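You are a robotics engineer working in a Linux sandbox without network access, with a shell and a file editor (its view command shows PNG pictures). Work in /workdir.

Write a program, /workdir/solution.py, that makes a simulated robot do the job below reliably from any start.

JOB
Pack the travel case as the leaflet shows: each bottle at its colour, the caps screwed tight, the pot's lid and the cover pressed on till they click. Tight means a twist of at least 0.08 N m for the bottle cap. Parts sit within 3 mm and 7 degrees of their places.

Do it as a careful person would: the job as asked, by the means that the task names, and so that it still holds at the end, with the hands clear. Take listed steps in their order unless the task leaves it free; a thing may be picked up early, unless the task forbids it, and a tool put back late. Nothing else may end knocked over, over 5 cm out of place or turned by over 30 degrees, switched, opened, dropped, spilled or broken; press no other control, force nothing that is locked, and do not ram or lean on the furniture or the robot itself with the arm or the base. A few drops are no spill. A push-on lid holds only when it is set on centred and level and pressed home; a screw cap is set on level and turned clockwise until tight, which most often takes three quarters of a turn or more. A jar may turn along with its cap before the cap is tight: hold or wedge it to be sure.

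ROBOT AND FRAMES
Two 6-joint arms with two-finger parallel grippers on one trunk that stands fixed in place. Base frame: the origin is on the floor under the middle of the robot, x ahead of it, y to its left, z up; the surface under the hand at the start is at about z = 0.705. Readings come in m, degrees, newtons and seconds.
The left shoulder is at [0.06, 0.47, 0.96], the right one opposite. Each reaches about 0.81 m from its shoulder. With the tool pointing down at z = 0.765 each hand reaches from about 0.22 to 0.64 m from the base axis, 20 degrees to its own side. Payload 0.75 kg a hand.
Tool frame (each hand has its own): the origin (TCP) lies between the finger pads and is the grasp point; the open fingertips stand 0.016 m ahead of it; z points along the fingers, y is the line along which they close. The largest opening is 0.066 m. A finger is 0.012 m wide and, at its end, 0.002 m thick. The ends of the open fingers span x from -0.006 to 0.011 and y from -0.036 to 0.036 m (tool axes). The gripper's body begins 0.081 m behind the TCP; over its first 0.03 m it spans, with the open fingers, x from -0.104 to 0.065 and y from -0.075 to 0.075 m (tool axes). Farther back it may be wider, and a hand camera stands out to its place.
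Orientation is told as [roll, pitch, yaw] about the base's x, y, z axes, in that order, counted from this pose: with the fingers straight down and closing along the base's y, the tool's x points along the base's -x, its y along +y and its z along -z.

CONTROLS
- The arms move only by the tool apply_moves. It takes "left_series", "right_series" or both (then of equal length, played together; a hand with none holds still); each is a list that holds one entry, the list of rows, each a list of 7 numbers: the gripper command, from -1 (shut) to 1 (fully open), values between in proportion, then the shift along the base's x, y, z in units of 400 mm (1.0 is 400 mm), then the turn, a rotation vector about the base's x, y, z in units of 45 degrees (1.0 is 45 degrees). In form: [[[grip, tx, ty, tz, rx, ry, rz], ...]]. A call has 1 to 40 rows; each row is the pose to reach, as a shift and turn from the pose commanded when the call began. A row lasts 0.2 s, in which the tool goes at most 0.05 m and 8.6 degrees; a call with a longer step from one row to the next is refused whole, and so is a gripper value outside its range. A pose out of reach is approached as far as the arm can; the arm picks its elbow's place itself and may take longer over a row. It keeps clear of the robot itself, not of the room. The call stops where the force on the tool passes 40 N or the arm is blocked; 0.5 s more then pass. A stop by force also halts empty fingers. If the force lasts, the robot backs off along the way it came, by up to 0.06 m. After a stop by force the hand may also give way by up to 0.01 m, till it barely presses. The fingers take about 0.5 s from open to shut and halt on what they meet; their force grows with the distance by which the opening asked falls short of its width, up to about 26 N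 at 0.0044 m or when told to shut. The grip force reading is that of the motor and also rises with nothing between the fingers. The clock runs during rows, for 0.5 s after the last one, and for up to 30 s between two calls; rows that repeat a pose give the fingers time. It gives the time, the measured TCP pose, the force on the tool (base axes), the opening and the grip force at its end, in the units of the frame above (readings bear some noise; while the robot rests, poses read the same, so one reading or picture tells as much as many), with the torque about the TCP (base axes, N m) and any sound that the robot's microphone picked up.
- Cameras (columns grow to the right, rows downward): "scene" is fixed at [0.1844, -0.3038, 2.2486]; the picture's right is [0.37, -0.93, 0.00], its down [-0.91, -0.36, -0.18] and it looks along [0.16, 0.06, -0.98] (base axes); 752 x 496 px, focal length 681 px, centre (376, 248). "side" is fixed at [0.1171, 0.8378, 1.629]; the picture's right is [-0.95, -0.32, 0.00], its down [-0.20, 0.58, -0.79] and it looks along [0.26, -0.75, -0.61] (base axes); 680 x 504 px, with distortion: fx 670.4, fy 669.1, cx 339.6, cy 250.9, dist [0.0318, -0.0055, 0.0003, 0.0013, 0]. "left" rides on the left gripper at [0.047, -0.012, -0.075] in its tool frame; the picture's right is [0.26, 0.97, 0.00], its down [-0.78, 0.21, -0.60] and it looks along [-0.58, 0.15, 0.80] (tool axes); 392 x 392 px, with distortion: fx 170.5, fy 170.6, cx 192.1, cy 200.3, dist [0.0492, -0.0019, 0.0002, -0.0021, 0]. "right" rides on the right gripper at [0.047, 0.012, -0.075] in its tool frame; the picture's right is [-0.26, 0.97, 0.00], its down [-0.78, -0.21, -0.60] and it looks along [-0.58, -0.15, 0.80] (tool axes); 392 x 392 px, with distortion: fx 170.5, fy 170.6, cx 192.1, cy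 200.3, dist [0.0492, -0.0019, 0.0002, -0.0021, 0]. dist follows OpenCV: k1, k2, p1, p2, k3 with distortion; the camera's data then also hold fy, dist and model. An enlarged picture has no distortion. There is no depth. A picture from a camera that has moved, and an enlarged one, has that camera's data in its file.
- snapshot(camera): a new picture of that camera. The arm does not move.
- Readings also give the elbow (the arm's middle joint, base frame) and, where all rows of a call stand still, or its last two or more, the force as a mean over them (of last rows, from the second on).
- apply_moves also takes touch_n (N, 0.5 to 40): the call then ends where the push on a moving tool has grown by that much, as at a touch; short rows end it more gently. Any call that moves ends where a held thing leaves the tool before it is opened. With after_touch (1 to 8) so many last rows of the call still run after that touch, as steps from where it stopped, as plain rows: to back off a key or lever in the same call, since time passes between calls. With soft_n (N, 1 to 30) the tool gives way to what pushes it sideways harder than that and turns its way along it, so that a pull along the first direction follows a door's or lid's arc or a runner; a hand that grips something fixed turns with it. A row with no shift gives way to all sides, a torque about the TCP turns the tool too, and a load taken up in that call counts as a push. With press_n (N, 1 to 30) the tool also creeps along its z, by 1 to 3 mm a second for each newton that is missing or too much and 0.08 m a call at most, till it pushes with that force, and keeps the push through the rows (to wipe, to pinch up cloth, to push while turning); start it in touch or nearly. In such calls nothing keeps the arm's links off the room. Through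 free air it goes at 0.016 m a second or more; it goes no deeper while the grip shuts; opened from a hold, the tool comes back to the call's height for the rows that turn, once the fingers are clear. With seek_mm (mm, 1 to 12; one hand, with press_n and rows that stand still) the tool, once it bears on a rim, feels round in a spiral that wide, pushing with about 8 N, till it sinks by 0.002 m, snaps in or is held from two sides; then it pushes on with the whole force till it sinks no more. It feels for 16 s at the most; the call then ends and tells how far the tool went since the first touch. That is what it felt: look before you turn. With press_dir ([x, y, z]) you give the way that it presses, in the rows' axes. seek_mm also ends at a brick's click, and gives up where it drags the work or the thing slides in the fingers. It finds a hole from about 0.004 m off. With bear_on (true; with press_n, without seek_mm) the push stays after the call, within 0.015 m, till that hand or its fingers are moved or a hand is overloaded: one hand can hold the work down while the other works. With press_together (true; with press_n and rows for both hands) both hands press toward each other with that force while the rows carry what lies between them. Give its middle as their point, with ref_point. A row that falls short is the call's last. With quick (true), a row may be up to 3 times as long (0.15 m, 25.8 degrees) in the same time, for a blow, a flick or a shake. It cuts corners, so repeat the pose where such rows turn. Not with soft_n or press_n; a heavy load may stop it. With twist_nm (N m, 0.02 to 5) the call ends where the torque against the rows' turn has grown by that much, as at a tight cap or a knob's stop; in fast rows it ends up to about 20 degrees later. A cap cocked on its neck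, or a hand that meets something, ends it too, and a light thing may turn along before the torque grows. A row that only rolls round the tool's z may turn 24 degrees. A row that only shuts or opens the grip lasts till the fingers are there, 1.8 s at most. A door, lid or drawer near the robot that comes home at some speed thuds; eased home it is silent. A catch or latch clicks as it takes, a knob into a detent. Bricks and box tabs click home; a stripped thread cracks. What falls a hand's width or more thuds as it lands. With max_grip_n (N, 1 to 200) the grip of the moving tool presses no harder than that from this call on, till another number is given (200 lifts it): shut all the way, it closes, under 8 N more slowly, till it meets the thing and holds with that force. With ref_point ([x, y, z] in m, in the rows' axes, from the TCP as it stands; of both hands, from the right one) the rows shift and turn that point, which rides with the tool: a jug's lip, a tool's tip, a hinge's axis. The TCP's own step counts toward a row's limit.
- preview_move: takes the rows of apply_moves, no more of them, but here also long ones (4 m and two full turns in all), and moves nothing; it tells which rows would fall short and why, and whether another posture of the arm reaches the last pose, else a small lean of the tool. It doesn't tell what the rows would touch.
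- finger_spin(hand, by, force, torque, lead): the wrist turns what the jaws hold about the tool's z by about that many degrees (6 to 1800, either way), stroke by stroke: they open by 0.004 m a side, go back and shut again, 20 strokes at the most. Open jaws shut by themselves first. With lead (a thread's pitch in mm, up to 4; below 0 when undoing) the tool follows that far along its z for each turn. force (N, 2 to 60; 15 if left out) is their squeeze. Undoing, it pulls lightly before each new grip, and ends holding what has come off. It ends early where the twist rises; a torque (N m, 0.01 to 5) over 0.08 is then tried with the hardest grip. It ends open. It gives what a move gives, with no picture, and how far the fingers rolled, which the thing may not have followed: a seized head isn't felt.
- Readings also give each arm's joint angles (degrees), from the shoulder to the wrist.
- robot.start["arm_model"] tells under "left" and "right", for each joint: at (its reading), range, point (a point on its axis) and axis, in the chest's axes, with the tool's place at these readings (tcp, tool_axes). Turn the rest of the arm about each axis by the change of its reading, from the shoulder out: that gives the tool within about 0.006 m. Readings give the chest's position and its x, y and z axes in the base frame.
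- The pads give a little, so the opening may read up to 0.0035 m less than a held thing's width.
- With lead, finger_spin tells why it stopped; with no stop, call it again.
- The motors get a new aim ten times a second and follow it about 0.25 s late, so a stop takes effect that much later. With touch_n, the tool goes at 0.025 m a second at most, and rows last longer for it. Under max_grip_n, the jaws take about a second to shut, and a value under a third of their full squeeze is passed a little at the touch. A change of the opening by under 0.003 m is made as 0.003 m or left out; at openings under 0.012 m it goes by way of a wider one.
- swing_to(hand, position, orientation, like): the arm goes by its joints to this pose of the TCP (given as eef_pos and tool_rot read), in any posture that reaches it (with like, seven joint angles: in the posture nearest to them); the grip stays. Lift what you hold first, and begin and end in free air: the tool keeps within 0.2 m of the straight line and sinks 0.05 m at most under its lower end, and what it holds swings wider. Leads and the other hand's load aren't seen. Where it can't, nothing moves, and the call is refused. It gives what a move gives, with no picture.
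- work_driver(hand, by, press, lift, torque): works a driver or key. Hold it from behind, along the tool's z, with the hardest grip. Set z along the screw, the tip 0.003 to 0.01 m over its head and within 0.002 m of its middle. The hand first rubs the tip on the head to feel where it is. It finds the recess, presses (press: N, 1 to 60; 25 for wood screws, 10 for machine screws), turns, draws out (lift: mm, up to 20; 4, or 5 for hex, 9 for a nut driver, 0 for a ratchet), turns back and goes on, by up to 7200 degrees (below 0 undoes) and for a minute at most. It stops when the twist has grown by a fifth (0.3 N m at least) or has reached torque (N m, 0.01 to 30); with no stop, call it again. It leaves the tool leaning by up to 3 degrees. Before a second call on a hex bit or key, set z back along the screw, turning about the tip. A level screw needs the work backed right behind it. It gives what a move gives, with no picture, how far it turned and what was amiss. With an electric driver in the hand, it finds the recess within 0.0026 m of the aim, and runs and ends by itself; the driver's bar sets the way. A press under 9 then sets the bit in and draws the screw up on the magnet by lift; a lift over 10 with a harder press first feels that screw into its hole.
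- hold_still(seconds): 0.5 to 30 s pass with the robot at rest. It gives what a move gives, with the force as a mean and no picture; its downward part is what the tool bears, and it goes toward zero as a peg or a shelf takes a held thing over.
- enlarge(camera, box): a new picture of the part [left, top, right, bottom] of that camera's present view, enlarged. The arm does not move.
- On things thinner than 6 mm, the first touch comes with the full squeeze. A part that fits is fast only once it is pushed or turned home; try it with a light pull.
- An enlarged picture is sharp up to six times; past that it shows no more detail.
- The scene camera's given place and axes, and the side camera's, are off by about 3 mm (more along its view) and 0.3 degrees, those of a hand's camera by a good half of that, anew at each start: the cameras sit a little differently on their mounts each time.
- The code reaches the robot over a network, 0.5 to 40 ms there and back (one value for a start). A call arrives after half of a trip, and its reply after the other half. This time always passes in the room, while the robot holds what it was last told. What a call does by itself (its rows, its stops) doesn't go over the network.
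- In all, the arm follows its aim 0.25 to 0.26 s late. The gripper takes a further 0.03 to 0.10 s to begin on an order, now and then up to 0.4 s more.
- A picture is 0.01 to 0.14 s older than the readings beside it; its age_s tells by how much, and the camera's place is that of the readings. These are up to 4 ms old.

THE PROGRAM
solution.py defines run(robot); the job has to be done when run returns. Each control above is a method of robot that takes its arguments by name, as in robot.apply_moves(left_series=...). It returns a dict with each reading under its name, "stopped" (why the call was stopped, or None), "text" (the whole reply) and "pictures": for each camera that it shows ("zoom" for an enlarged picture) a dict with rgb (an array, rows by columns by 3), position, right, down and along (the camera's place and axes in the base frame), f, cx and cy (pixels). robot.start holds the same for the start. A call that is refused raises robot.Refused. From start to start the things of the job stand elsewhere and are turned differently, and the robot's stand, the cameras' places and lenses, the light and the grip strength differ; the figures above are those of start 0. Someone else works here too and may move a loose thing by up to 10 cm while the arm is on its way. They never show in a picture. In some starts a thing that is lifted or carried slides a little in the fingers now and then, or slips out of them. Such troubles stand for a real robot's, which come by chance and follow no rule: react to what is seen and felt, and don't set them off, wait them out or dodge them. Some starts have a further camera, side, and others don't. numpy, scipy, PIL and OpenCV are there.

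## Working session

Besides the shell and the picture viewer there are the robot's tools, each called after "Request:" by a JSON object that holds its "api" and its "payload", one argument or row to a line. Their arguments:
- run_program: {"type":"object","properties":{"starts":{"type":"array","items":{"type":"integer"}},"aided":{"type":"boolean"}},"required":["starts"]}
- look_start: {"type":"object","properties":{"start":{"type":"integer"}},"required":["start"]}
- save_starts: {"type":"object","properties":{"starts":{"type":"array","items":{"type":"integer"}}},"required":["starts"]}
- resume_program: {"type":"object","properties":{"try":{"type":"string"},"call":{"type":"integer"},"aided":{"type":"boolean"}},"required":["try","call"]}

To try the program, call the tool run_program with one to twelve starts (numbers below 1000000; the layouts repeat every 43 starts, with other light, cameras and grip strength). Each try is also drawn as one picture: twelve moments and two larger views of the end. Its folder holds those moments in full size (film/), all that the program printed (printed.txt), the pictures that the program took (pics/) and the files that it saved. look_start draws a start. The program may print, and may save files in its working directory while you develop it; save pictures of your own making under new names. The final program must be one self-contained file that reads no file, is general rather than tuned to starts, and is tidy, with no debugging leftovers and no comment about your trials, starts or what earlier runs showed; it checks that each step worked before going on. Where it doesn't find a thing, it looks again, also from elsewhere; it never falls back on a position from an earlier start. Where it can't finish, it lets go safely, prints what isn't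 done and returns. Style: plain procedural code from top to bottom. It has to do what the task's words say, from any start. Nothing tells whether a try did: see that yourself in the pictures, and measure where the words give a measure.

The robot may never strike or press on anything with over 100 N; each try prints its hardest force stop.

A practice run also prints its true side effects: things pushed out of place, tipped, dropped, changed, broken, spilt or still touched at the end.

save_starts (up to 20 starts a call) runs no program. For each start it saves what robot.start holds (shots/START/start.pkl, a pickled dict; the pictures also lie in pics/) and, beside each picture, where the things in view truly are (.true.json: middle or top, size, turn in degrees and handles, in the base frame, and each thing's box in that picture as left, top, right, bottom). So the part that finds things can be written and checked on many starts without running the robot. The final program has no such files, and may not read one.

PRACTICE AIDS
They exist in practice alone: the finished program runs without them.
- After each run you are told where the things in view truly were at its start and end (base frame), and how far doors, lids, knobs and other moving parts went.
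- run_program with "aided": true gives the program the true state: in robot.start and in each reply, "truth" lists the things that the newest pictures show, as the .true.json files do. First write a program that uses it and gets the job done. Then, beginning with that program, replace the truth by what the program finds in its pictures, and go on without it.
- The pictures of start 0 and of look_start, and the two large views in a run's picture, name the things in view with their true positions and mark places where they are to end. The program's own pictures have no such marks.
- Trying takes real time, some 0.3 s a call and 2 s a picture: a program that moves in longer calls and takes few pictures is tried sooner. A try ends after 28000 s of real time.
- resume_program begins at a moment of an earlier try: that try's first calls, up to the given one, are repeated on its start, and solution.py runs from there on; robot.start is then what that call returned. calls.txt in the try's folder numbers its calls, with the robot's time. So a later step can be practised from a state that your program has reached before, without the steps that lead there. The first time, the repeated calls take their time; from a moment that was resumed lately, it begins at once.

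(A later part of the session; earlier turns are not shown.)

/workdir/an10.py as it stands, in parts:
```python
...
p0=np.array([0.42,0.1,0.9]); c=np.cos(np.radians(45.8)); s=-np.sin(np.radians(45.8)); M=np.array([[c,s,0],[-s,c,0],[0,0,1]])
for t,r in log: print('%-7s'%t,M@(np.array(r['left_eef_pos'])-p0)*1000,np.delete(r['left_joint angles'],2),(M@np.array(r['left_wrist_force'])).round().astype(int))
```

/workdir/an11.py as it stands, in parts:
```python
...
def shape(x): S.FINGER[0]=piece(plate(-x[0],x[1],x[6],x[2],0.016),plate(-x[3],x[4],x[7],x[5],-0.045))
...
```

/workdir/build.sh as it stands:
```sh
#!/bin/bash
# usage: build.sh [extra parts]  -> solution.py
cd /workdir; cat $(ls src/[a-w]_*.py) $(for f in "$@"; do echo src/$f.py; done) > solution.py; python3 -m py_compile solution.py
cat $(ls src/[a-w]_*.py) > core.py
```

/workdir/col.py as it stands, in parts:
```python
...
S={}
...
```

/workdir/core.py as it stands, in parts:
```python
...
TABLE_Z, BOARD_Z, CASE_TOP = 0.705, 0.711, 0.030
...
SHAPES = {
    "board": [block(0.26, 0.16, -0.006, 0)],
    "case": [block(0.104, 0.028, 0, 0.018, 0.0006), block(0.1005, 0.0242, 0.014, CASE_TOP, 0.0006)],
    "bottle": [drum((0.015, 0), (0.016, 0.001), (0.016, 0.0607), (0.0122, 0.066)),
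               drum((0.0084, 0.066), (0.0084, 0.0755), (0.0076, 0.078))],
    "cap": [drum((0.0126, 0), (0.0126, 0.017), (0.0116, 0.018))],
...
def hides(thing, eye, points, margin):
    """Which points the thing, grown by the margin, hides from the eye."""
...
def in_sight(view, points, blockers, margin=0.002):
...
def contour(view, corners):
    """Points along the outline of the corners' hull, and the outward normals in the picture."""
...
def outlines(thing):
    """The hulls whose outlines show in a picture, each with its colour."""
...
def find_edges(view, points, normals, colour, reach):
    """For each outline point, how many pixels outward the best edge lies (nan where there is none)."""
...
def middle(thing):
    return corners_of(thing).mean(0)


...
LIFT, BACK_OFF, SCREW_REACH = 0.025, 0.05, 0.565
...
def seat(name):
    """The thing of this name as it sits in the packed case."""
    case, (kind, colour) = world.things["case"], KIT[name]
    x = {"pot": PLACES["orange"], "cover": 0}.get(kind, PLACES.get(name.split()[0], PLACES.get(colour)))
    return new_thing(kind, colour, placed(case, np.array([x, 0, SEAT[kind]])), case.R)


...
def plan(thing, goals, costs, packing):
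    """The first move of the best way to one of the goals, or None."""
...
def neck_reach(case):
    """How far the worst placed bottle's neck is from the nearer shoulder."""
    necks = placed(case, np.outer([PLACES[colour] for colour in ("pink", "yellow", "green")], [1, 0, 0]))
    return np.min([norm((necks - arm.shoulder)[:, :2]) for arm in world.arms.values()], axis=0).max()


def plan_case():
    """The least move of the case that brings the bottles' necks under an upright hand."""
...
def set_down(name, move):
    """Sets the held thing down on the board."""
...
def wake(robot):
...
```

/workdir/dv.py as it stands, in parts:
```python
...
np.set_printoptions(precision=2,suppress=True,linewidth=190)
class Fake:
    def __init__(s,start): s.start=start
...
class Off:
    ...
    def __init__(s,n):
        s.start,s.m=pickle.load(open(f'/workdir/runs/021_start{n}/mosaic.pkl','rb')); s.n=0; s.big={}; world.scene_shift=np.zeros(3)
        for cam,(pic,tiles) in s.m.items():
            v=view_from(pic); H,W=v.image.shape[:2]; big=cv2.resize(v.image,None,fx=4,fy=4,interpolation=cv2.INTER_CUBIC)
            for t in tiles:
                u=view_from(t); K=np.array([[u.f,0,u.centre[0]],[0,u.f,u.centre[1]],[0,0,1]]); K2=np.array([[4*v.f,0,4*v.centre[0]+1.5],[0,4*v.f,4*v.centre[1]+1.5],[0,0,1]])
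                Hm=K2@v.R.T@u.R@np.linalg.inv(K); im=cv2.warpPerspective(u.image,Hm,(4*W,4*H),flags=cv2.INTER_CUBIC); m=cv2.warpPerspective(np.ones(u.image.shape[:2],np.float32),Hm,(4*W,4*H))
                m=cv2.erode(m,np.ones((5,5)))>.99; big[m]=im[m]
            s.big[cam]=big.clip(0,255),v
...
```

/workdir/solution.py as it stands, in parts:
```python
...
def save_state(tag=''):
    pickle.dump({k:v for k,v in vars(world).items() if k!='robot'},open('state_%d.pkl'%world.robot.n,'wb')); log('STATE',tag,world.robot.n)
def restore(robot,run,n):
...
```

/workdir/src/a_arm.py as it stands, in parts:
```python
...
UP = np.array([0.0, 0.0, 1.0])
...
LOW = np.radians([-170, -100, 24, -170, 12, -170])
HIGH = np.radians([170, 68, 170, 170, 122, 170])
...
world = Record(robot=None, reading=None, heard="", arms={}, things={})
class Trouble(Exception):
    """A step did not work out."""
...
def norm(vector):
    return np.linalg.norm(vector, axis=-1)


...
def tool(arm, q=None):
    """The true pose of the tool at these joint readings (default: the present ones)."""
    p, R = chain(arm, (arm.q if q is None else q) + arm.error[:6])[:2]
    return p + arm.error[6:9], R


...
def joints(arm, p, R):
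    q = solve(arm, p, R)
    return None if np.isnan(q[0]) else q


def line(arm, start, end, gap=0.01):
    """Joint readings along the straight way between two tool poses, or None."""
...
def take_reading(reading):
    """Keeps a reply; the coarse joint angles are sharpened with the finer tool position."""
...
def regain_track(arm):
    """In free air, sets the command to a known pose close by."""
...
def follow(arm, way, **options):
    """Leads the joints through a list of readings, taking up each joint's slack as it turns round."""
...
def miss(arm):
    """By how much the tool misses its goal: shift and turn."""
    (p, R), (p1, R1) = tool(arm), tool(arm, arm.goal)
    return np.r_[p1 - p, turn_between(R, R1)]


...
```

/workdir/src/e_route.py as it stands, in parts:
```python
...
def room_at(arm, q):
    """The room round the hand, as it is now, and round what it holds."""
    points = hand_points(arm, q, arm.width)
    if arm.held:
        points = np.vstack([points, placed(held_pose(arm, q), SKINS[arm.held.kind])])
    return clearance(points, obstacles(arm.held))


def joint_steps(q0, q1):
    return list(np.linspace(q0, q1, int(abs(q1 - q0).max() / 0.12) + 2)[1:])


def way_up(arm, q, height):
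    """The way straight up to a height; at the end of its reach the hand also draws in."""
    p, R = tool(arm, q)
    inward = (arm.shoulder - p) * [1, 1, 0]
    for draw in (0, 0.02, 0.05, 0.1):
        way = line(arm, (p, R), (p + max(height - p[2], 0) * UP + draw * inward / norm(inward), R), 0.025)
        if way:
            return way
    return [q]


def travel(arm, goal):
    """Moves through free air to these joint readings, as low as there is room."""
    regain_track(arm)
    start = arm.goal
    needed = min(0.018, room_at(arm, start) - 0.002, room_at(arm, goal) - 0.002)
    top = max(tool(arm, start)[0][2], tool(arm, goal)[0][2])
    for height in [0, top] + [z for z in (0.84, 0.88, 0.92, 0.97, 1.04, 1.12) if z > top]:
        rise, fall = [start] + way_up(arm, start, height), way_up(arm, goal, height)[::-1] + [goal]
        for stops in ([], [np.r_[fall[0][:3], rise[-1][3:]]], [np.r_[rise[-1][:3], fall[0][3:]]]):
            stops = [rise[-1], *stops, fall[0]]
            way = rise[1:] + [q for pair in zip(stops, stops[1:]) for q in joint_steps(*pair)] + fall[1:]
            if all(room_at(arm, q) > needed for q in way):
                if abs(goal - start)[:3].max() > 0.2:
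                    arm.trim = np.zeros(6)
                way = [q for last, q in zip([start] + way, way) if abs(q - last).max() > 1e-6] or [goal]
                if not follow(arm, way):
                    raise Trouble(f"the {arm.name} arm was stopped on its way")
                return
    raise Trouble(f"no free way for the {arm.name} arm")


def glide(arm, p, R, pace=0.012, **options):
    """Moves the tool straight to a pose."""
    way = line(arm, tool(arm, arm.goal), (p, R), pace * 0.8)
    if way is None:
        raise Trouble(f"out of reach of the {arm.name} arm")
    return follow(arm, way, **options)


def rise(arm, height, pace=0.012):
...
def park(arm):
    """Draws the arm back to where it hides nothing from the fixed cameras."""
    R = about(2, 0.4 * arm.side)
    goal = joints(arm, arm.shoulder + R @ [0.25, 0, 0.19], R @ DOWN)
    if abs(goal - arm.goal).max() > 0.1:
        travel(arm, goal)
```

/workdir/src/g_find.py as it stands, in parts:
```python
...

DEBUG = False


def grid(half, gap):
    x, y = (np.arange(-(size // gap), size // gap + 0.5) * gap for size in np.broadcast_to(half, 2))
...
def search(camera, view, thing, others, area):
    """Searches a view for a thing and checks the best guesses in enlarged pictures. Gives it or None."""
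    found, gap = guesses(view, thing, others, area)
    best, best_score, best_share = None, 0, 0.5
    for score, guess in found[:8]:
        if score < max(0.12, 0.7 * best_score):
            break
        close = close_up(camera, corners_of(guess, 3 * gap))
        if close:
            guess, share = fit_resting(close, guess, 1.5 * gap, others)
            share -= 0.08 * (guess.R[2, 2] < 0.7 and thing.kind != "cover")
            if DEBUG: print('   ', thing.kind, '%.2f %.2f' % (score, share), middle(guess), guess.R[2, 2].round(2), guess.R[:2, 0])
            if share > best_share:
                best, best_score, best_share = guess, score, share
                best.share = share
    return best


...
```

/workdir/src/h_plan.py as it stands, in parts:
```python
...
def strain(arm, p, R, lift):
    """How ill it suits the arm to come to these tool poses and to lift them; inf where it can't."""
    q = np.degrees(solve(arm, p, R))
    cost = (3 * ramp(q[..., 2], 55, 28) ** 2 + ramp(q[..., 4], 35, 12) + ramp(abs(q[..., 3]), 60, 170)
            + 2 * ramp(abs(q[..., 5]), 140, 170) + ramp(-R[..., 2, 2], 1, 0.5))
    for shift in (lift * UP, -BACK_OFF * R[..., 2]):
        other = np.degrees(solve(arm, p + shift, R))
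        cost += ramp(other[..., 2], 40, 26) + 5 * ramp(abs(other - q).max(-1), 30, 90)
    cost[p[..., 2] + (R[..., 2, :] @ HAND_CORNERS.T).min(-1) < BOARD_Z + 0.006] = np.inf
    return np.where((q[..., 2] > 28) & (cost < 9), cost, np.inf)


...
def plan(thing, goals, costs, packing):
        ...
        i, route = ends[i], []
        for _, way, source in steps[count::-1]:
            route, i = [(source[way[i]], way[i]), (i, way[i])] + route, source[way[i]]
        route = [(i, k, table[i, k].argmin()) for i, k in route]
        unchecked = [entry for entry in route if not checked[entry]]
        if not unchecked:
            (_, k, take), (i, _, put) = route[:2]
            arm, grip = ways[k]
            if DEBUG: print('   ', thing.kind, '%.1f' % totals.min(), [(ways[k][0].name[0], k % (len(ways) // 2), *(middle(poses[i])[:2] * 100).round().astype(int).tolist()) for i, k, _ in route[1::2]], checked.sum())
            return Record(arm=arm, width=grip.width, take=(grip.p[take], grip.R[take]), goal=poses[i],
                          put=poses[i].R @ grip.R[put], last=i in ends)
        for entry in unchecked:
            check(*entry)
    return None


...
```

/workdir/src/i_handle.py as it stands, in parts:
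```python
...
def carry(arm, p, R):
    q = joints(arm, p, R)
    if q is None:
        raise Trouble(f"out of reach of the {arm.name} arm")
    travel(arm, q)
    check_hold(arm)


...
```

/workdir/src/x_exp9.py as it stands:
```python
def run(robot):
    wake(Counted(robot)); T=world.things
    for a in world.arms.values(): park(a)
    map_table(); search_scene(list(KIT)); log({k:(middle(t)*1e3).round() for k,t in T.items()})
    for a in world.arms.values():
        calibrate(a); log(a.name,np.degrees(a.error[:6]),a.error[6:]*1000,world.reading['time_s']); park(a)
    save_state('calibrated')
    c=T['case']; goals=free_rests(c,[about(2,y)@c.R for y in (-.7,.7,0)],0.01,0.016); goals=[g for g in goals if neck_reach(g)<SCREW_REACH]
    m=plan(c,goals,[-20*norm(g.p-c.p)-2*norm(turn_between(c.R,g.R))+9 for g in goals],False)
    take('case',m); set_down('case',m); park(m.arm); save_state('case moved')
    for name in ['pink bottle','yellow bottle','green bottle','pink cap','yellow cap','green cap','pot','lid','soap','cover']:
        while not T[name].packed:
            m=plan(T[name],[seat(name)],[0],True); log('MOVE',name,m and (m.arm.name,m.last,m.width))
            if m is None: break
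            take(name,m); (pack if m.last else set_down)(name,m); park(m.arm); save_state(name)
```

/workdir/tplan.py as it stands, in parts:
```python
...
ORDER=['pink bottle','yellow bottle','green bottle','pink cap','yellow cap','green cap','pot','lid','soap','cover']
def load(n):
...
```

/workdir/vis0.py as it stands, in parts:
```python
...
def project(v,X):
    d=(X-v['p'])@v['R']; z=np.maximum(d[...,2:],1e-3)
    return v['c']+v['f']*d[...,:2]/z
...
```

```bash
cd /workdir && mkdir -p old && mv src/x_exp[1-8].py an*.py col.py kin0.py vis0.py tab.py mont.py old/ && cat > src/x_dev.py <<'E'

import pickle
np.set_printoptions(precision=1,suppress=True,linewidth=190)
LOG=open('log.txt','w')
def log(*a): print(*a,file=LOG,flush=True)
def dump(name,view,things,others=()):
    dump.n=getattr(dump,'n',0)+1; name=name.replace(' ','_')
    pickle.dump((Record(**{**vars(view),'image':view.image.astype(np.uint8)}),things,others),open('v%03d_%s.pkl'%(dump.n,name),'wb'))
    k=2 if view.image.shape[1]<400 else 1
    im=cv2.resize((255*(view.image/255)**0.6).astype(np.uint8),None,fx=k,fy=k,interpolation=cv2.INTER_CUBIC)
    for t in things:
        for corners,col in outlines(t):
            P,N=contour(view,corners); ok=in_sight(view,P,[b for b in [*things,*others,*view.fingers] if b is not t and b.kind not in('board','case')])
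            if t.kind in ('bottle','pot'): ok&=~hides(t,view.p,2*P-view.p,-0.0003)
            if ok.any():
                for u,o in zip(project(view,P[ok]),find_edges(view,P[ok],N[ok],col,3)): cv2.circle(im,tuple(((u+.5)*k-.5).round().astype(int)),k,(0,255,0) if abs(o)<1.2 else (255,0,0),-1)
    cv2.putText(im,'%d %s'%(dump.n,name),(5,30),0,1.1,(255,255,0),2); cv2.imwrite('d%03d_%s.jpg'%(dump.n,name),im[...,::-1]); LOG.write('   [%d]\n'%dump.n)
def state(arm,tag):
    r=world.reading; p,R=tool(arm); h=arm.name
    print(arm.side,*arm.command,*arm.q,*r[h+'_wrist_force'],*r[h+'_moment'],file=open('k.txt','a'))
    extra={k:str(v)[:90] for k,v in r.items() if k in('heard','stopped') and v}
    log(' %-9s'%tag,'t%.0f'%r['time_s'],'z%.1f'%((p[2]-BOARD_Z)*1000),miss(arm)[:3]*1000,np.degrees(miss(arm)[3:]),'Fz%.0f'%r[h+'_wrist_force'][2],'Mz%.2f'%r[h+'_moment'][2],'w%.1f'%(arm.width*1000),extra or '')
class Counted:
    def __init__(s,robot,n=0): s.r,s.n,s.start,s.Refused=robot,n,robot.start,robot.Refused
    def __getattr__(s,k):
        f=getattr(s.r,k)
        def g(**kw):
            s.n+=1; return f(**kw)
        return g
def save_state(tag=''):
    pickle.dump({k:v for k,v in vars(world).items() if k!='robot'},open('state_%d.pkl'%world.robot.n,'wb')); log('STATE',tag,world.robot.n)
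def restore(robot,path):
    n=int(path.split('_')[-1][:-4]); vars(world).update(pickle.load(open('/workdir/runs/'+path,'rb'))); world.robot=Counted(robot,n); take_reading(robot.start)
    for t in world.things.values(): t.pieces=SHAPES[t.kind]
E
cat > mock.py <<'E'
"""kinematic dry run: ideal arms, no vision"""
from tplan import *
import traceback
S.log=lambda *a:None; S.dump=S.state=S.save_state=S.log
def play(arm,commands,pace=0.04,rest=0,**o):
    arm.q=arm.goal.copy(); arm.command=commands[-1]
    if arm.opening>0: arm.width=arm.opening
    elif not arm.held: arm.width=play.w-.0015
    if abs(arm.push).max()>0: world.heard+='snap'
    world.reading[arm.name+'_moment']=[0,0,.2]
    return True
S.play=play; S.regain_track=lambda arm:None; S.look_at=lambda arm,name,doubt:(world.things[name],1); S.see_hold=lambda arm:None
S.review=lambda *a:[park(a) for a in world.arms.values()]
_take=S.take
def take(name,m): play.w=m.width; OUT.append(name[:2]+name.split()[-1][0]*(' ' in name)+':'+m.arm.name[0]+('%.0f'%(m.width*1e3) if name=='cover' else '')); _take(name,m)
S.take=take
if __name__=='__main__':
  for n in map(int,sys.argv[1:]):
    T=load(n); OUT=[]; t0=time.time()
    try:
        for a in world.arms.values(): park(a)
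        c=T['case']
        if neck_reach(c)>SCREW_REACH+.008: m=plan_case(); take('case',m); set_down('case',m); park(m.arm)
        for name in ORDER:
            while not T[name].packed:
                m=plan(T[name],[seat(name)],[0],True)
                if m is None: OUT.append(name+' NONE'); break
                take(name,m); (pack if m.last else set_down)(name,m); park(m.arm)
    except Trouble as e: OUT.append('!'+str(e)+' @'+'/'.join(f.name for f in traceback.extract_tb(e.__traceback__)[1:]))
    print(n,'%.0fs'%(time.time()-t0),' '.join(OUT[-4:]),flush=True)
E
./build.sh x_dev x_exp9; export OMP_NUM_THREADS=1; (timeout 550 python3 mock.py $(seq 0 14) > tmp/o1 2>&1 & timeout 550 python3 mock.py $(seq 15 29) > tmp/o2 2>&1; wait); cat tmp/o1 tmp/o2
```

```text
0 7s po:r li:r so:r cover NONE
1 10s li:r so:r co:r50 co:r14
2 6s po:r li:r so:r co:r14
3 3s pib:l yeb:l grb:l !out of reach of the left arm @pack/insert/lower/glide
4 8s li:r so:r co:r50 co:r14
5 4s po:l li:r so:r co:r14
6 19s grc:r po:r li:r !no free way for the right arm @take/take/travel
7 5s grb:l pic:l yec:l !out of reach of the left arm @set_down/lower/glide
8 4s po:r li:r so:r cover NONE
9 6s po:r li:r so:r cover NONE
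10 15s pic:l yec:l yec:r !no free way for the right arm @park/travel
11 3s pic:l yec:l grc:l !no free way for the left arm @park/travel
12 8s po:r li:r so:r !no free way for the right arm @take/take/travel
13 9s li:r so:r co:r50 co:r14
14 9s so:r co:r2 co:r50 co:r14
15 7s so:r co:r2 co:r50 !no free way for the right arm @take/take/travel
16 7s so:r co:r2 co:r50 co:r14
17 21s yec:l grc:l grc:r !no free way for the right arm @park/travel
18 8s li:r so:r co:r50 !no free way for the right arm @take/take/travel
19 10s so:r co:r2 co:l50 co:r14
20 6s po:r li:r so:r cover NONE
21 9s li:r so:r so:r co:r14
22 4s yec:l grc:l po:r !out of reach of the right arm @pack/insert/lower/glide
23 2s ca:r pib:l !out of reach of the left arm @pack/insert/lower/glide
24 10s li:r so:r co:r50 co:r14
25 6s li:r so:r so:l co:r14
26 5s li:r so:r co:r50 co:r14
27 8s li:r so:r co:r50 co:r14
28 19s po:r li:r so:r cover NONE
29 7s li:r so:r co:r2 !no free way for the right arm @take/take/travel
```

```bash
cd /workdir && python3 - <<'E'
s=open('src/e_route.py').read()
i=s.index('def way_up('); j=s.index('def glide(')
s=s[:i]+'''def way_up(arm, q, height):
    """A free way from these joint readings up to a height, or None. Where it must, the hand also draws in or back."""
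    p, R = tool(arm, q)
    if height <= p[2] + 1e-6:
        return [q]
    needed = min(0.006, room_at(arm, q) - 0.001)
    inward = (arm.shoulder - p) * [1, 1, 0] / norm((arm.shoulder - p)[:2])
    for aside in (0, 0.02 * inward, 0.05 * inward, -0.04 * R[:, 2], 0.1 * inward, -0.08 * R[:, 2], [0.05, 0, 0]):
        way = line(arm, (p, R), (p + (height - p[2]) * UP + aside, R), 0.02)
        if way and all(room_at(arm, step) > needed for step in way):
            return [q] + way
    return None


def free_way(arm, start, goal):
    """Joint readings that lead from start to goal, as low as there is room."""
    top = max(tool(arm, start)[0][2], tool(arm, goal)[0][2])
    for needed in (0.02, 0.01):
        for height in [0, top] + [z for z in (0.82, 0.85, 0.88, 0.92, 0.97, 1.04, 1.12) if z > top]:
            up, down = (way_up(arm, q, h) or way_up(arm, q, min(h, 0.9)) for q, h in ((start, height), (goal, height)))
            if not (up and down):
                continue
            first, last = up[-1], down[-1]
            high = np.r_[(first[0] + last[0]) / 2, np.radians([-5, 70]), (first[3:] + last[3:]) / 2]
            for stops in ([], [np.r_[last[:3], first[3:]]], [np.r_[first[:3], last[3:]]], *[[high]] * (height > 1)):
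                stops = [first, *stops, last]
                across = [q for pair in zip(stops, stops[1:]) for q in joint_steps(*pair)]
                if all(room_at(arm, q) > needed for q in across):
                    return up[1:] + across + down[-2::-1]
    raise Trouble(f"no free way for the {arm.name} arm")


def travel(arm, goal):
    """Moves through free air to these joint readings."""
    if goal is None:
        raise Trouble(f"out of reach of the {arm.name} arm")
    regain_track(arm)
    way = free_way(arm, arm.goal, goal)
    way = [q for last, q in zip([arm.goal] + way, way) if abs(q - last).max() > 1e-6] or [goal]
    if abs(goal - arm.goal)[:3].max() > 0.2:
        arm.trim = np.zeros(6)
    if not follow(arm, way):
        raise Trouble(f"the {arm.name} arm was stopped on its way")


'''+s[j:]
s=s.replace('''(way_up(arm, q, h) or way_up(arm, q, min(h, 0.9)) for q, h in ((start, height), (goal, height)))''','''(way_up(arm, q, height) or way_up(arm, q, min(height, 0.85)) for q in (start, goal))''')
open('src/e_route.py','w').write(s)
s=open('src/i_handle.py').read()
s=s.replace('''    q = joints(arm, p, R)
    if q is None:
        raise Trouble(f"out of reach of the {arm.name} arm")
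    travel(arm, q)
''','''    travel(arm, joints(arm, p, R))
''')
open('src/i_handle.py','w').write(s)
s=open('src/h_plan.py').read()
s=s.replace('''    return np.where((q[..., 2] > 28) & (cost < 9), cost, np.inf)''','''    inside = ((q > np.degrees(LOW) + 6) & (q < np.degrees(HIGH) - 6)).all(-1)
    return np.where(inside & (cost < 9), cost, np.inf)''')
s=s.replace("            if DEBUG: print('   ', thing.kind,","            log('PLAN', thing.kind,").replace("(ways[k][0].name[0], k % (len(ways) // 2),","(ways[k][0].name[0], int(k) % (len(ways) // 2),").replace("route[1::2]], checked.sum())","route[1::2]], checked.sum())  #D")
open('src/h_plan.py','w').write(s)
s=open('src/g_find.py').read()
s=s.replace('DEBUG = False\n\n\n','').replace("            if DEBUG: print('   ', thing.kind,","            log('   guess', thing.kind,").replace("middle(guess), guess.R[2, 2].round(2), guess.R[:2, 0])","middle(guess) * 1e3, guess.R[2, 2].round(2))  #D")
open('src/g_find.py','w').write(s)
s=open('dv.py').read()
s=s.replace("class Fake:","S.DEBUG='-v' in sys.argv; S.log=lambda *a: S.DEBUG and print(*a); S.dump=S.state=S.save_state=lambda *a:None\nclass Fake:")
open('dv.py','w').write(s)
E
sed -i '/^S.log=lambda \*a:None/d' mock.py
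./build.sh x_dev x_exp9; export OMP_NUM_THREADS=1; (timeout 550 python3 mock.py $(seq 0 14) > tmp/o1 2>&1 & timeout 550 python3 mock.py $(seq 15 29) > tmp/o2 2>&1; wait); cat tmp/o1 tmp/o2 | grep -E '!|NONE|Err'
```

```text
TypeError: can't multiply sequence by non-int of type 'numpy.bool'
TypeError: can't multiply sequence by non-int of type 'numpy.bool'
```

```bash
cd /workdir && sed -i 's/\*\[\[high\]\] \* (height > 1)):/*([[high]] if height > 1 else [])):/' src/e_route.py; ./build.sh x_dev x_exp9; export OMP_NUM_THREADS=1; (timeout 550 python3 mock.py $(seq 0 14) > tmp/o1 2>&1 & timeout 550 python3 mock.py $(seq 15 29) > tmp/o2 2>&1; wait); cat tmp/o1 tmp/o2 | grep -E '!|NONE|Err'
```

```text
0 8s po:r li:r so:r cover NONE
3 8s po:r li:r so:r cover NONE
6 20s po:r li:r so:r cover NONE
7 8s po:r li:r soap NONE cover NONE
8 4s po:r li:r so:r cover NONE
9 7s po:r li:r so:r cover NONE
10 24s po:r li:r so:r cover NONE
11 14s li:r so:l so:r cover NONE
12 8s po:r li:r so:r !no free way for the right arm @take/take/travel/free_way
14 8s po:r li:r so:r cover NONE
18 9s po:r li:r so:r cover NONE
19 9s po:r li:r so:r cover NONE
20 7s po:r li:r so:r cover NONE
22 9s li:r li:l so:l cover NONE
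28 20s po:r li:r so:r cover NONE
29 7s po:r li:r so:r cover NONE
```

```bash
cd /workdir && for n in 5 1 14 18; do grep -v guess runs/022_start$n/log.txt | tail -4 | cut -c1-140; done; python3 - <<'E'
s=open('src/x_exp9.py').read()
i=s.index("    wake("); j=s.index("    c=T['case']")
s=s[:i]+"    restore(robot,FROM); T=world.things\n"+s[j:]
open('src/x_exp10.py','w').write("FROM='022_start5/state_81.pkl'\n"+s)
E
ls runs/022_start*/state*
```

```text
{'deck': array([  0.,   0., 800.]), 'board': array([409.,  56., 708.]), 'leaflet': array([ 397., -456.,  837.]), 'case': array([414.,  56., 
left [-0.4 -0.1  0.2  2.2 -1.5  1.9] [-1.6 -1.8  0.  -1.8  1.1 -1.4] 62.0
right [ 0.5  0.2  0.2 -1.7 -0.5  2. ] [ 2.5  2.8 -0.1  0.5 -0.6 -2. ] 94.1
STATE calibrated 81
{'deck': array([  0.,   0., 800.]), 'board': array([403., -66., 708.]), 'leaflet': array([ 390., -600.,  838.]), 'case': array([408., -66., 
left [ 1.  -0.6 -0.1 -2.   2.6  0.3] [ 0.3  5.5  0.1 -2.1  0.4  0.2] 62.8
right [ 0.9  0.3 -0.3 -2.6 -2.5 -1.6] [-12.5   4.7  -0.4  -0.7  -0.1  -1.6] 95.0
STATE calibrated 81
{'deck': array([  0.,   0., 800.]), 'board': array([410., -78., 708.]), 'leaflet': array([ 428., -599.,  837.]), 'case': array([415., -77., 
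left [ 0.3 -0.2 -0.3 -0.8  0.7  2.7] [ 5.1 -4.8  0.2 -2.6  0.1  1.4] 61.9
right [-0.8 -0.2  0.1  2.8 -1.2  0.8] [ 0.3 -9.5 -0.1  0.6 -0.8  0.2] 93.9
STATE calibrated 86
{'deck': array([  0.,   0., 800.]), 'board': array([395., -73., 708.]), 'leaflet': array([ 415., -589.,  838.]), 'case': array([400., -72., 
left [-0.3  0.1 -0.2  1.5 -0.4  1.8] [-15.1  -4.2  -0.2  -1.2   2.2   1.1] 58.6
right [-1.7 -0.4  0.3  6.1 -1.4  1.2] [-13.5  -8.5  -0.   -0.2  -0.5  -4.2] 90.5
STATE calibrated 82
runs/022_start1/state_81.pkl
runs/022_start14/state_86.pkl
runs/022_start18/state_82.pkl
runs/022_start5/state_81.pkl
```

```bash
cd /workdir && rm src/x_exp10.py && sed -i 's/^def run(robot):/def run(robot):\n    import traceback\n    try: run2(robot)\n    except Exception: log(traceback.format_exc()[-600:])\ndef run2(robot):/' src/x_exp9.py && ./build.sh x_dev x_exp9
```

```text
(no output)
```

Request:
{"api": "run_program", "payload": {
  "starts": [5,1,27],
  "aided": true
}}

```text
start 5: the program ran to its end; ended at 909 s after 720 calls; force stops 0; side effects: tc cover is still touched; tc cover does not stay where it was left; picture: runs/023_start5/film.png
truly, at the start (base frame, m): travel case middle [0.409, 0.054, 0.726], turned -92.0 degrees; pink travel bottle middle [0.472, 0.282, 0.75], turned -65.0 degrees; yellow travel bottle middle [0.509, 0.203, 0.75], turned 26.0 degrees; green travel bottle middle [0.364, 0.224, 0.75], turned 73.0 degrees; travel cream pot middle [0.268, 0.024, 0.729], turned -130.0 degrees; guest soap middle [0.346, -0.175, 0.739], turned -120.0 degrees; bottle cap middle [0.273, 0.078, 0.72], turned 1.0 degrees; bottle cap middle [0.298, 0.202, 0.72], turned 61.0 degrees; bottle cap middle [0.273, 0.26, 0.72], turned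 27.0 degrees; pot lid middle [0.267, -0.145, 0.717], turned 42.0 degrees; clear case cover middle [0.517, -0.085, 0.759], turned -92.0 degrees; travel kit board middle [0.404, 0.055, 0.708], turned -92.0 degrees; travel case leaflet middle [0.392, -0.458, 0.838], turned -110.0 degrees
truly, at the end (base frame, m): travel case middle [0.358, -0.099, 0.726], turned -52.0 degrees; pink travel bottle middle [0.31, -0.036, 0.756], turned -156.0 degrees; yellow travel bottle middle [0.333, -0.065, 0.756], turned 62.0 degrees; green travel bottle middle [0.356, -0.096, 0.756], turned 86.0 degrees; travel cream pot middle [0.381, -0.13, 0.747], turned 117.0 degrees; guest soap middle [0.408, -0.162, 0.749], turned -52.0 degrees; bottle cap middle [0.356, -0.096, 0.792], turned -172.0 degrees; bottle cap middle [0.31, -0.036, 0.795], turned -3.0 degrees; bottle cap middle [0.333, -0.065, 0.792], turned -138.0 degrees; pot lid middle [0.381, -0.13, 0.764], turned 170.0 degrees; clear case cover middle [0.358, -0.1, 0.862], turned 128.0 degrees; travel kit board middle [0.404, 0.054, 0.708], turned -92.0 degrees; travel case leaflet middle [0.392, -0.458, 0.838], turned -110.0 degrees; cotton wipe middle [0.69, -0.183, 0.707], its own corners [[0.649, -0.233, 0.706], [0.714, -0.24, 0.708], [0.73, -0.133, 0.706], [0.665, -0.126, 0.707]], 100% lying open

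start 1: the program ran to its end; ended at 494 s after 376 calls; force stops 0; side effects: none; picture: runs/023_start1/film.png
truly, at the start (base frame, m): travel case middle [0.41, -0.07, 0.726], turned -90.0 degrees; pink travel bottle middle [0.518, 0.254, 0.721], turned 178.0 degrees; yellow travel bottle middle [0.495, 0.059, 0.75], turned -124.0 degrees; green travel bottle middle [0.443, 0.249, 0.721], turned -3.0 degrees; travel cream pot middle [0.275, -0.132, 0.729], turned -117.0 degrees; guest soap middle [0.479, -0.108, 0.739], turned -98.0 degrees; bottle cap middle [0.305, -0.038, 0.72], turned 26.0 degrees; bottle cap middle [0.246, 0.117, 0.72], turned 136.0 degrees; bottle cap middle [0.363, 0.133, 0.72], turned 82.0 degrees; pot lid middle [0.296, -0.319, 0.717], turned -138.0 degrees; clear case cover middle [0.508, -0.245, 0.739], turned -98.0 degrees; travel kit board middle [0.405, -0.07, 0.708], turned -90.0 degrees
truly, at the end (base frame, m): travel case middle [0.348, -0.183, 0.726], turned -131.0 degrees; pink travel bottle middle [0.4, -0.123, 0.756], turned -77.0 degrees; yellow travel bottle middle [0.374, -0.153, 0.756], turned -90.0 degrees; green travel bottle middle [0.35, -0.181, 0.756], turned -49.0 degrees; travel cream pot middle [0.275, -0.132, 0.729], turned -117.0 degrees; guest soap middle [0.479, -0.108, 0.739], turned -98.0 degrees; bottle cap middle [0.305, -0.038, 0.72], turned 26.0 degrees; bottle cap middle [0.246, 0.117, 0.72], turned 136.0 degrees; bottle cap middle [0.4, -0.123, 0.794], turned 55.0 degrees; pot lid middle [0.296, -0.319, 0.717], turned -138.0 degrees; clear case cover middle [0.508, -0.245, 0.739], turned -98.0 degrees; travel kit board middle [0.405, -0.07, 0.708], turned -90.0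 degrees; travel case leaflet middle [0.392, -0.602, 0.838], turned -107.0 degrees

start 27: the program ran to its end; ended at 778 s after 698 calls; force stops 0; side effects: tc cover is still touched; tc cover does not stay where it was left; picture: runs/023_start27/film.png
truly, at the start (base frame, m): travel case middle [0.408, -0.034, 0.726], turned -89.0 degrees; pink travel bottle middle [0.548, 0.153, 0.75], turned 31.0 degrees; yellow travel bottle middle [0.48, 0.046, 0.75], turned 144.0 degrees; green travel bottle middle [0.441, 0.277, 0.721], turned -2.0 degrees; travel cream pot middle [0.335, -0.11, 0.729], turned 157.0 degrees; guest soap middle [0.338, -0.283, 0.739], turned 88.0 degrees; bottle cap middle [0.251, -0.002, 0.72], turned -6.0 degrees; bottle cap middle [0.286, 0.108, 0.72], turned -32.0 degrees; bottle cap middle [0.292, 0.195, 0.72], turned -121.0 degrees; pot lid middle [0.263, -0.214, 0.717], turned 65.0 degrees; clear case cover middle [0.543, -0.125, 0.739], turned -86.0 degrees; travel kit board middle [0.403, -0.034, 0.708], turned -89.0 degrees; travel case leaflet middle [0.407, -0.548, 0.838], turned -107.0 degrees
truly, at the end (base frame, m): travel case middle [0.372, 0.113, 0.726], turned -127.0 degrees; pink travel bottle middle [0.42, 0.176, 0.756], turned -128.0 degrees; yellow travel bottle middle [0.397, 0.146, 0.756], turned 12.0 degrees; green travel bottle middle [0.375, 0.115, 0.756], turned 4.0 degrees; travel cream pot middle [0.349, 0.083, 0.747], turned -133.0 degrees; guest soap middle [0.324, 0.049, 0.749], turned 52.0 degrees; bottle cap middle [0.375, 0.115, 0.797], turned -107.0 degrees; bottle cap middle [0.42, 0.176, 0.797], turned 77.0 degrees; bottle cap middle [0.397, 0.146, 0.797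], turned -90.0 degrees; pot lid middle [0.349, 0.083, 0.764], turned -93.0 degrees; clear case cover middle [0.377, 0.116, 0.86], turned 52.0 degrees; travel kit board middle [0.403, -0.035, 0.708], turned -89.0 degrees; travel case leaflet middle [0.407, -0.548, 0.838], turned -107.0 degrees
```

```bash
cd /workdir; for n in 5 1 27; do echo == $n; grep -E "HEIGHT|SLID|MOVE|Error|Trouble|searched" runs/023_start$n/log.txt | cut -c1-100 | tr '\n' ';' | sed 's/MOVE/\n/g; s/HEIGHT [a-z ]*/H/g'; done; tail -5 runs/023_start1/log.txt | cut -c1-200
```

```text
== 5

 pink bottle ('left', True, 0.032);H0 -0.1 [0.9 0.1];
 yellow bottle ('left', True, 0.032);H0 0.2 [ 1.9 -0.5];
 green bottle ('left', True, 0.032);H0 0.2 [ 3.  -0.6];
 pink cap ('left', True, 0.025);searched pink cap (np.float64(0.5794392523364486), array([-0. , -0.8,  0. ]));SLID [-0.8  0.   1.3] 4.0406541348918745;H0 4.3 [0.1 0.1];
 yellow cap ('left', False, 0.025);searched yellow cap (np.float64(0.6103286384976526), array([-0.4, -1. ,  0. ]));SLID [-1.2  0.   0.9] 3.971431863139372;
 yellow cap ('right', True, 0.025);searched yellow cap (np.float64(0.5909090909090909), array([0.1, 1.6, 1.8]));SLID [0.2 0.  0.9] 3.3222373160517216;SLID [-0.  -0.  -0.1] -2.4935103302878256;H0 2.6 [-0.1  0.6];
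 green cap ('left', False, 0.025);searched green cap (np.float64(0.6028708133971292), array([-0.1, -1. ,  0. ]));SLID [-1.2  0.   1.2] 3.995738582773979;
 green cap ('right', True, 0.025);searched green cap (np.float64(0.6003610108303249), array([1.1, 2.1, 1.7]));SLID [ 0.  -0.   0.7] 3.6577840650010365;H0 4.8 [0.2 1.2];
 pot ('right', True, 0.038);SLID [-1.1  0.  -0.2] 0.11713868670903127;H0 -0.9 [-0.4  0.5];
 lid ('right', True, 0.038);SLID [-0.1  0.   0.4] -1.833470041789172;SLID [1.2 0.  0.3] 2.3553227883718333;H0 -1.1 [-0.6  1.3];
 soap ('right', True, 0.036);H0 2.3 [-0.2  1. ];
 cover ('right', True, 0.014);SLID [ 2.5 -0.   1. ] 1.3003099827658664;    raise Trouble("the case is not where it was");<run_path>.Trouble: the case is not where it was;== 1

 pink bottle ('left', True, 0.032);H0 0.4 [0.6 2.7];
 yellow bottle ('right', True, 0.032);H0 -1.8 [-1.7  0.5];
 green bottle ('left', False, 0.032);SLID [-0.2 -0.   0.5] -2.0111271518167064;SLID [-0.6  0.   1.2] -2.610557794373688;
 green bottle ('right', True, 0.032);H0 -1.1 [-1.1  0.3];
 pink cap ('left', False, 0.025);
 pink cap ('right', True, 0.025);SLID [-1.  -0.   0.8] 3.388670476117705;H0 3.2 [-0.1  0.3];
 yellow cap ('left', False, 0.025);searched yellow cap (np.float64(0.6624472573839663), array([ 1.8, -3.4,  5.9]));    raise Trouble(f"the fingers met something on their way to the {name}");<run_path>.Trouble: the fingers met something on their way to the yellow cap;== 27
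SLID [-1.1 -0.   0.6] 0.12953736034140584;
 pink bottle ('left', True, 0.032);H0 -0.1 [0. 1.];
 yellow bottle ('left', True, 0.032);H0 -0.6 [-0.2  1.9];
 green bottle ('left', True, 0.032);SLID [-5.4 -0.   2.4] -3.8388861725674395;H0 28.7 [1.3 0.7];H1 15.3 [-1.  -0.5];H2 16.3 [-0.2  1. ];H3 16.2 [-0.5  1.5];H4 -6.3 [-0.9  0.7];
 pink cap ('left', True, 0.025);searched pink cap (np.float64(0.5342465753424658), array([ 2. ,  0.3, -4.3]));SLID [ 1.3 -0.   0.3] 0.6327923790379637;H0 9.1 [0.  0.8];SLID [-0.2 -0.  -0.5] -4.150620100881231;H1 9.0 [0.8 1.8];
 yellow cap ('left', True, 0.025);searched yellow cap (np.float64(0.5651785714285714), array([ 1.3,  1.2, -2.3]));SLID [ 1.2 -0.   0.8] 1.3955288858967834;H0 14.5 [-0.2  2. ];H1 7.9 [0.3 0.8];
 green cap ('left', True, 0.025);searched green cap (np.float64(0.6219917012448133), array([-0.3, -0.1,  2.1]));SLID [1.3 0.  0.2] 0.02670705270506782;H0 3.0 [1.1 1.1];
 pot ('right', True, 0.038);SLID [-1.1  0.   0.3] 0.10256145156340302;H0 -1.0 [-0.3 -0.1];
 lid ('right', True, 0.038);H0 -1.0 [-1.4  0.3];
 soap ('right', True, 0.036);H0 3.3 [-1.7 -0.5];
 cover ('right', False, 0.05);SLID [ 1.8  0.  -0.4] -0.3503292024169289;
 cover ('left', True, 0.014);searched cover (np.float64(0.8817733990147784), array([-4.8, -0.3,  0.2]));    raise Trouble("the case is not where it was");<run_path>.Trouble: the case is not where it was;    ~~~~^^^^^^^^
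  File "solution.py", line 1216, in take
    raise Trouble(f"the fingers met something on their way to the {name}")
<run_path>.Trouble: the fingers met something on their way to the yellow cap
```

```bash
cd /workdir && for n in 5 27; do echo == $n; grep -E "^ (t-?[0-9]|back)|STATE ins.*cap" runs/023_start$n/log.txt | awk '/STATE/{print ""; print $0; next} /back/{print ""; next} {for(i=1;i<=NF;i++){if($i~/^Fz/)f=$i; if($i~/^Mz/)m=$i}; printf "%s,%s,%s,%s ", substr($1,2), substr($3,2), substr(f,3), substr(m,3)}'; done
```

```text
== 5

STATE inserted pink cap 259
-114/0.20,100.4,18,0.01 -94/0.00,99.6,17,0.02 -74/0.00,99.2,19,-0.02 -54/0.20,99.0,18,0.04 -34/0.20,98.6,18,0.02 -14/0.00,98.1,20,0.01 5/-0.10,98.1,17,0.02 25/0.30,97.6,16,0.05 45/0.20,97.5,19,0.04 65/0.20,97.4,16,0.02 85/0.20,97.0,17,0.04 105/0.40,96.8,18,0.05 125/0.10,96.4,19,0.08 145/0.10,96.3,15,0.04 
-140/0.26,91.2,18,0.03 -120/0.16,90.8,18,0.00 -100/0.16,90.4,20,0.02 -80/0.26,90.0,19,0.09 -60/0.16,89.6,17,0.01 -40/0.26,89.2,18,0.02 -20/0.26,89.0,16,0.04 0/0.46,88.6,15,0.05 19/0.36,88.2,16,0.05 39/0.16,88.2,15,0.10 59/0.56,88.3,19,0.11 79/0.56,88.7,15,0.17 99/0.76,88.7,18,0.14 
STATE inserted yellow cap 375
-100/0.29,97.9,17,0.03 -80/0.39,97.6,18,0.10 -60/0.29,97.4,21,0.05 -40/-0.01,97.2,18,0.00 -20/0.19,97.0,19,0.09 0/0.19,96.7,19,0.06 19/0.09,96.6,16,0.05 39/0.09,96.4,19,0.08 59/0.29,96.2,17,0.08 79/0.09,96.0,16,0.00 99/0.39,95.8,19,0.08 119/0.19,95.6,16,0.02 140/-0.21,95.5,14,0.01 159/0.39,95.2,17,0.04 
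-140/0.20,94.8,18,0.03 -120/0.20,94.5,18,0.06 -100/0.10,94.3,18,0.04 -80/-0.00,94.1,16,-0.01 -59/-0.00,93.8,20,0.02 -40/-0.00,93.6,20,0.08 -20/-0.00,93.5,16,0.03 0/0.10,93.2,19,0.11 19/0.10,93.0,16,0.09 39/0.30,92.9,15,0.08 59/0.50,92.6,15,0.09 79/0.50,92.3,14,0.05 99/0.10,92.1,15,0.08 119/0.40,92.1,13,0.07 139/0.20,91.9,15,0.07 160/-0.00,91.6,15,0.08 
-140/0.09,90.0,18,0.03 -120/0.19,89.8,18,0.01 -100/0.29,89.4,21,0.09 -80/0.39,89.3,18,0.06 -60/0.19,89.1,18,0.11 -40/0.59,89.0,19,0.19 -20/0.69,89.1,17,0.23 
STATE inserted green cap 513
-106/0.44,100.8,22,0.01 -86/0.24,100.5,21,0.01 -66/-0.16,100.5,19,-0.02 -46/0.24,100.3,20,0.06 -26/0.14,100.2,21,0.03 -6/-0.06,100.1,18,-0.01 13/0.24,99.8,17,0.07 33/0.24,99.5,16,0.05 53/0.54,99.1,19,0.10 73/0.54,98.6,16,0.11 93/0.54,98.3,15,0.10 113/0.44,98.1,14,0.05 133/0.54,98.0,14,0.00 153/0.54,97.7,16,0.06 
-140/0.29,98.1,18,0.00 -120/0.19,97.8,19,0.01 -100/0.19,97.7,18,0.06 -80/0.49,97.5,16,0.05 -60/0.09,97.3,18,0.02 -40/0.09,97.1,18,0.03 -20/0.29,96.8,19,0.08 0/0.19,96.5,16,0.09 19/0.09,96.1,17,0.08 39/0.49,96.0,16,0.12 59/-0.01,95.6,15,0.00 79/0.49,95.1,16,0.11 99/0.29,94.7,18,0.11 119/0.39,94.7,13,-0.06 139/0.49,94.5,13,0.00 159/0.29,94.1,13,0.00 
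-140/0.19,93.4,19,-0.02 -120/0.49,93.1,18,0.07 -100/0.39,92.7,18,0.03 -80/0.39,92.4,18,0.07 -60/0.29,92.2,19,0.07 -40/0.49,92.1,17,0.11 -20/0.59,92.1,17,0.13 0/0.29,92.0,18,0.11 == 27

STATE inserted pink cap 359
-109/0.09,102.0,19,0.05 -90/0.19,101.8,19,0.04 -69/0.09,101.2,19,0.10 -50/0.19,100.9,20,0.11 -30/0.39,100.8,18,0.13 -10/0.49,100.6,17,0.14 
STATE inserted yellow cap 440
-121/0.11,104.3,15,0.02 -101/0.21,104.0,18,0.10 -81/0.01,103.8,18,0.09 -60/-0.09,103.7,18,0.08 -41/0.31,103.4,18,0.08 -21/0.01,103.3,15,0.11 -1/0.01,103.1,14,0.06 18/0.21,102.9,15,0.15 38/0.31,102.6,15,0.16 58/0.21,102.3,14,0.11 
STATE inserted green cap 493
-109/-0.13,99.4,18,0.04 -89/-0.03,99.1,20,0.08 -69/-0.13,98.5,18,0.03 -49/-0.23,98.3,20,0.05 -29/-0.03,97.9,17,0.06 -9/-0.13,97.7,18,0.09 10/-0.03,97.5,18,0.11 30/0.17,97.4,18,0.11 50/0.07,97.1,17,0.11 
```

```bash
cd /workdir && grep -A1 -E "^(look|held) .*cap" runs/023_start27/log.txt | grep -v '^--' | paste - - | cut -c1-110 | head -24; python3 ov.py 23 6 260 'nothing' 2>/dev/null; cat > ov.py <<'E'
import sys,glob,cv2,numpy as np
# ov.py RUN:START cols size numbers-or-globs
r,s=sys.argv[1].split(':'); run=f'runs/{int(r):03d}_start{s}'
n=int(sys.argv[2]); size=int(sys.argv[3]); fs=[]
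for pat in sys.argv[4:]:
    if ':' in pat: r,s=pat.split(':'); run=f'runs/{int(r):03d}_start{s}'; continue
    fs+=sorted(glob.glob(f'{run}/d{int(pat):03d}_*' if pat.isdigit() else f'{run}/{pat}'))
ims=[]
for f in fs:
    im=cv2.imread(f); k=size/max(im.shape[:2]); im=cv2.resize(im,None,fx=k,fy=k,interpolation=cv2.INTER_AREA); c=np.zeros((size,size,3),np.uint8); c[:im.shape[0],:im.shape[1]]=im; ims.append(c)
ims+=[ims[0]*0]*(-len(ims)%n)
cv2.imwrite('tmp/a.png',np.vstack([np.hstack(ims[i:i+n]) for i in range(0,len(ims),n)])); print(len(fs))
E
```

```text
look pink cap [ 2.2  0.9 -1.5] [-4.4  1.5  1.1] 0.62	   [25]
held cap [-0.1  2.   1.3] [ 1.1  1.6 -0. ] 0.90	   [26]
held cap [0.  1.8 1.7] [ 1.   1.8 -0.1] 0.91	   [27]
held cap [1.2 0.7 1.6] [-1.1  2.2  0.1] 0.83	   [28]
held cap [-0.3  0.5  0.8] [-0.1 -2.6 -0.2] 0.87	   [31]
look pink cap [1.7 0.7 0. ] [ 0. -0. -0.] 0.24	   [34]
look yellow cap [ 1.   1.7 -0. ] [-0. -0. -0.] 0.64	   [35]
held cap [-0.6  2.3  0.5] [-0.9 -6.1  0. ] 0.82	   [36]
held cap [-0.7  2.   0.9] [-1.1 -5.1 -0.2] 0.81	   [37]
held cap [0.6 1.  1.3] [-1.2 -4.7 -0.2] 0.89	   [38]
held cap [-0.4  1.   0.3] [-1.2 -5.9 -0.1] 0.86	   [41]
look yellow cap [ 0.3 -0.6  0. ] [-0. -0.  0.] 0.28	   [44]
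look green cap [-1.3 -0.6 -0.1] [ 0. -0. -0.] 0.64	   [45]
held cap [-2.5  0.8 -3.9] [-2.1 -3.2 -0.1] 0.87	   [46]
held cap [-2.3  0.5 -4. ] [-2.1 -3.2 -0.2] 0.87	   [47]
held cap [-1.2  1.1 -3.8] [-1.9 -3.2 -0. ] 0.86	   [48]
look green cap [ 1.6 -1.4  0.1] [ 0.  0. -0.] 0.28	   [51]
```

```bash
cd /workdir && python3 ov.py 23:27 4 360 25 26 28 30 34 35 36 45 23:5 'd0[2-3]*cap*' | head; python3 ov.py 23:27 4 340 25 26 28 30 34 35 36 45; ls runs/023_start5/d* | tail -5
```

```text
12
8
runs/023_start5/d071_cover.jpg
runs/023_start5/d072_held.jpg
runs/023_start5/d073_held.jpg
runs/023_start5/d074_held.jpg
runs/023_start5/d075_case.jpg
```

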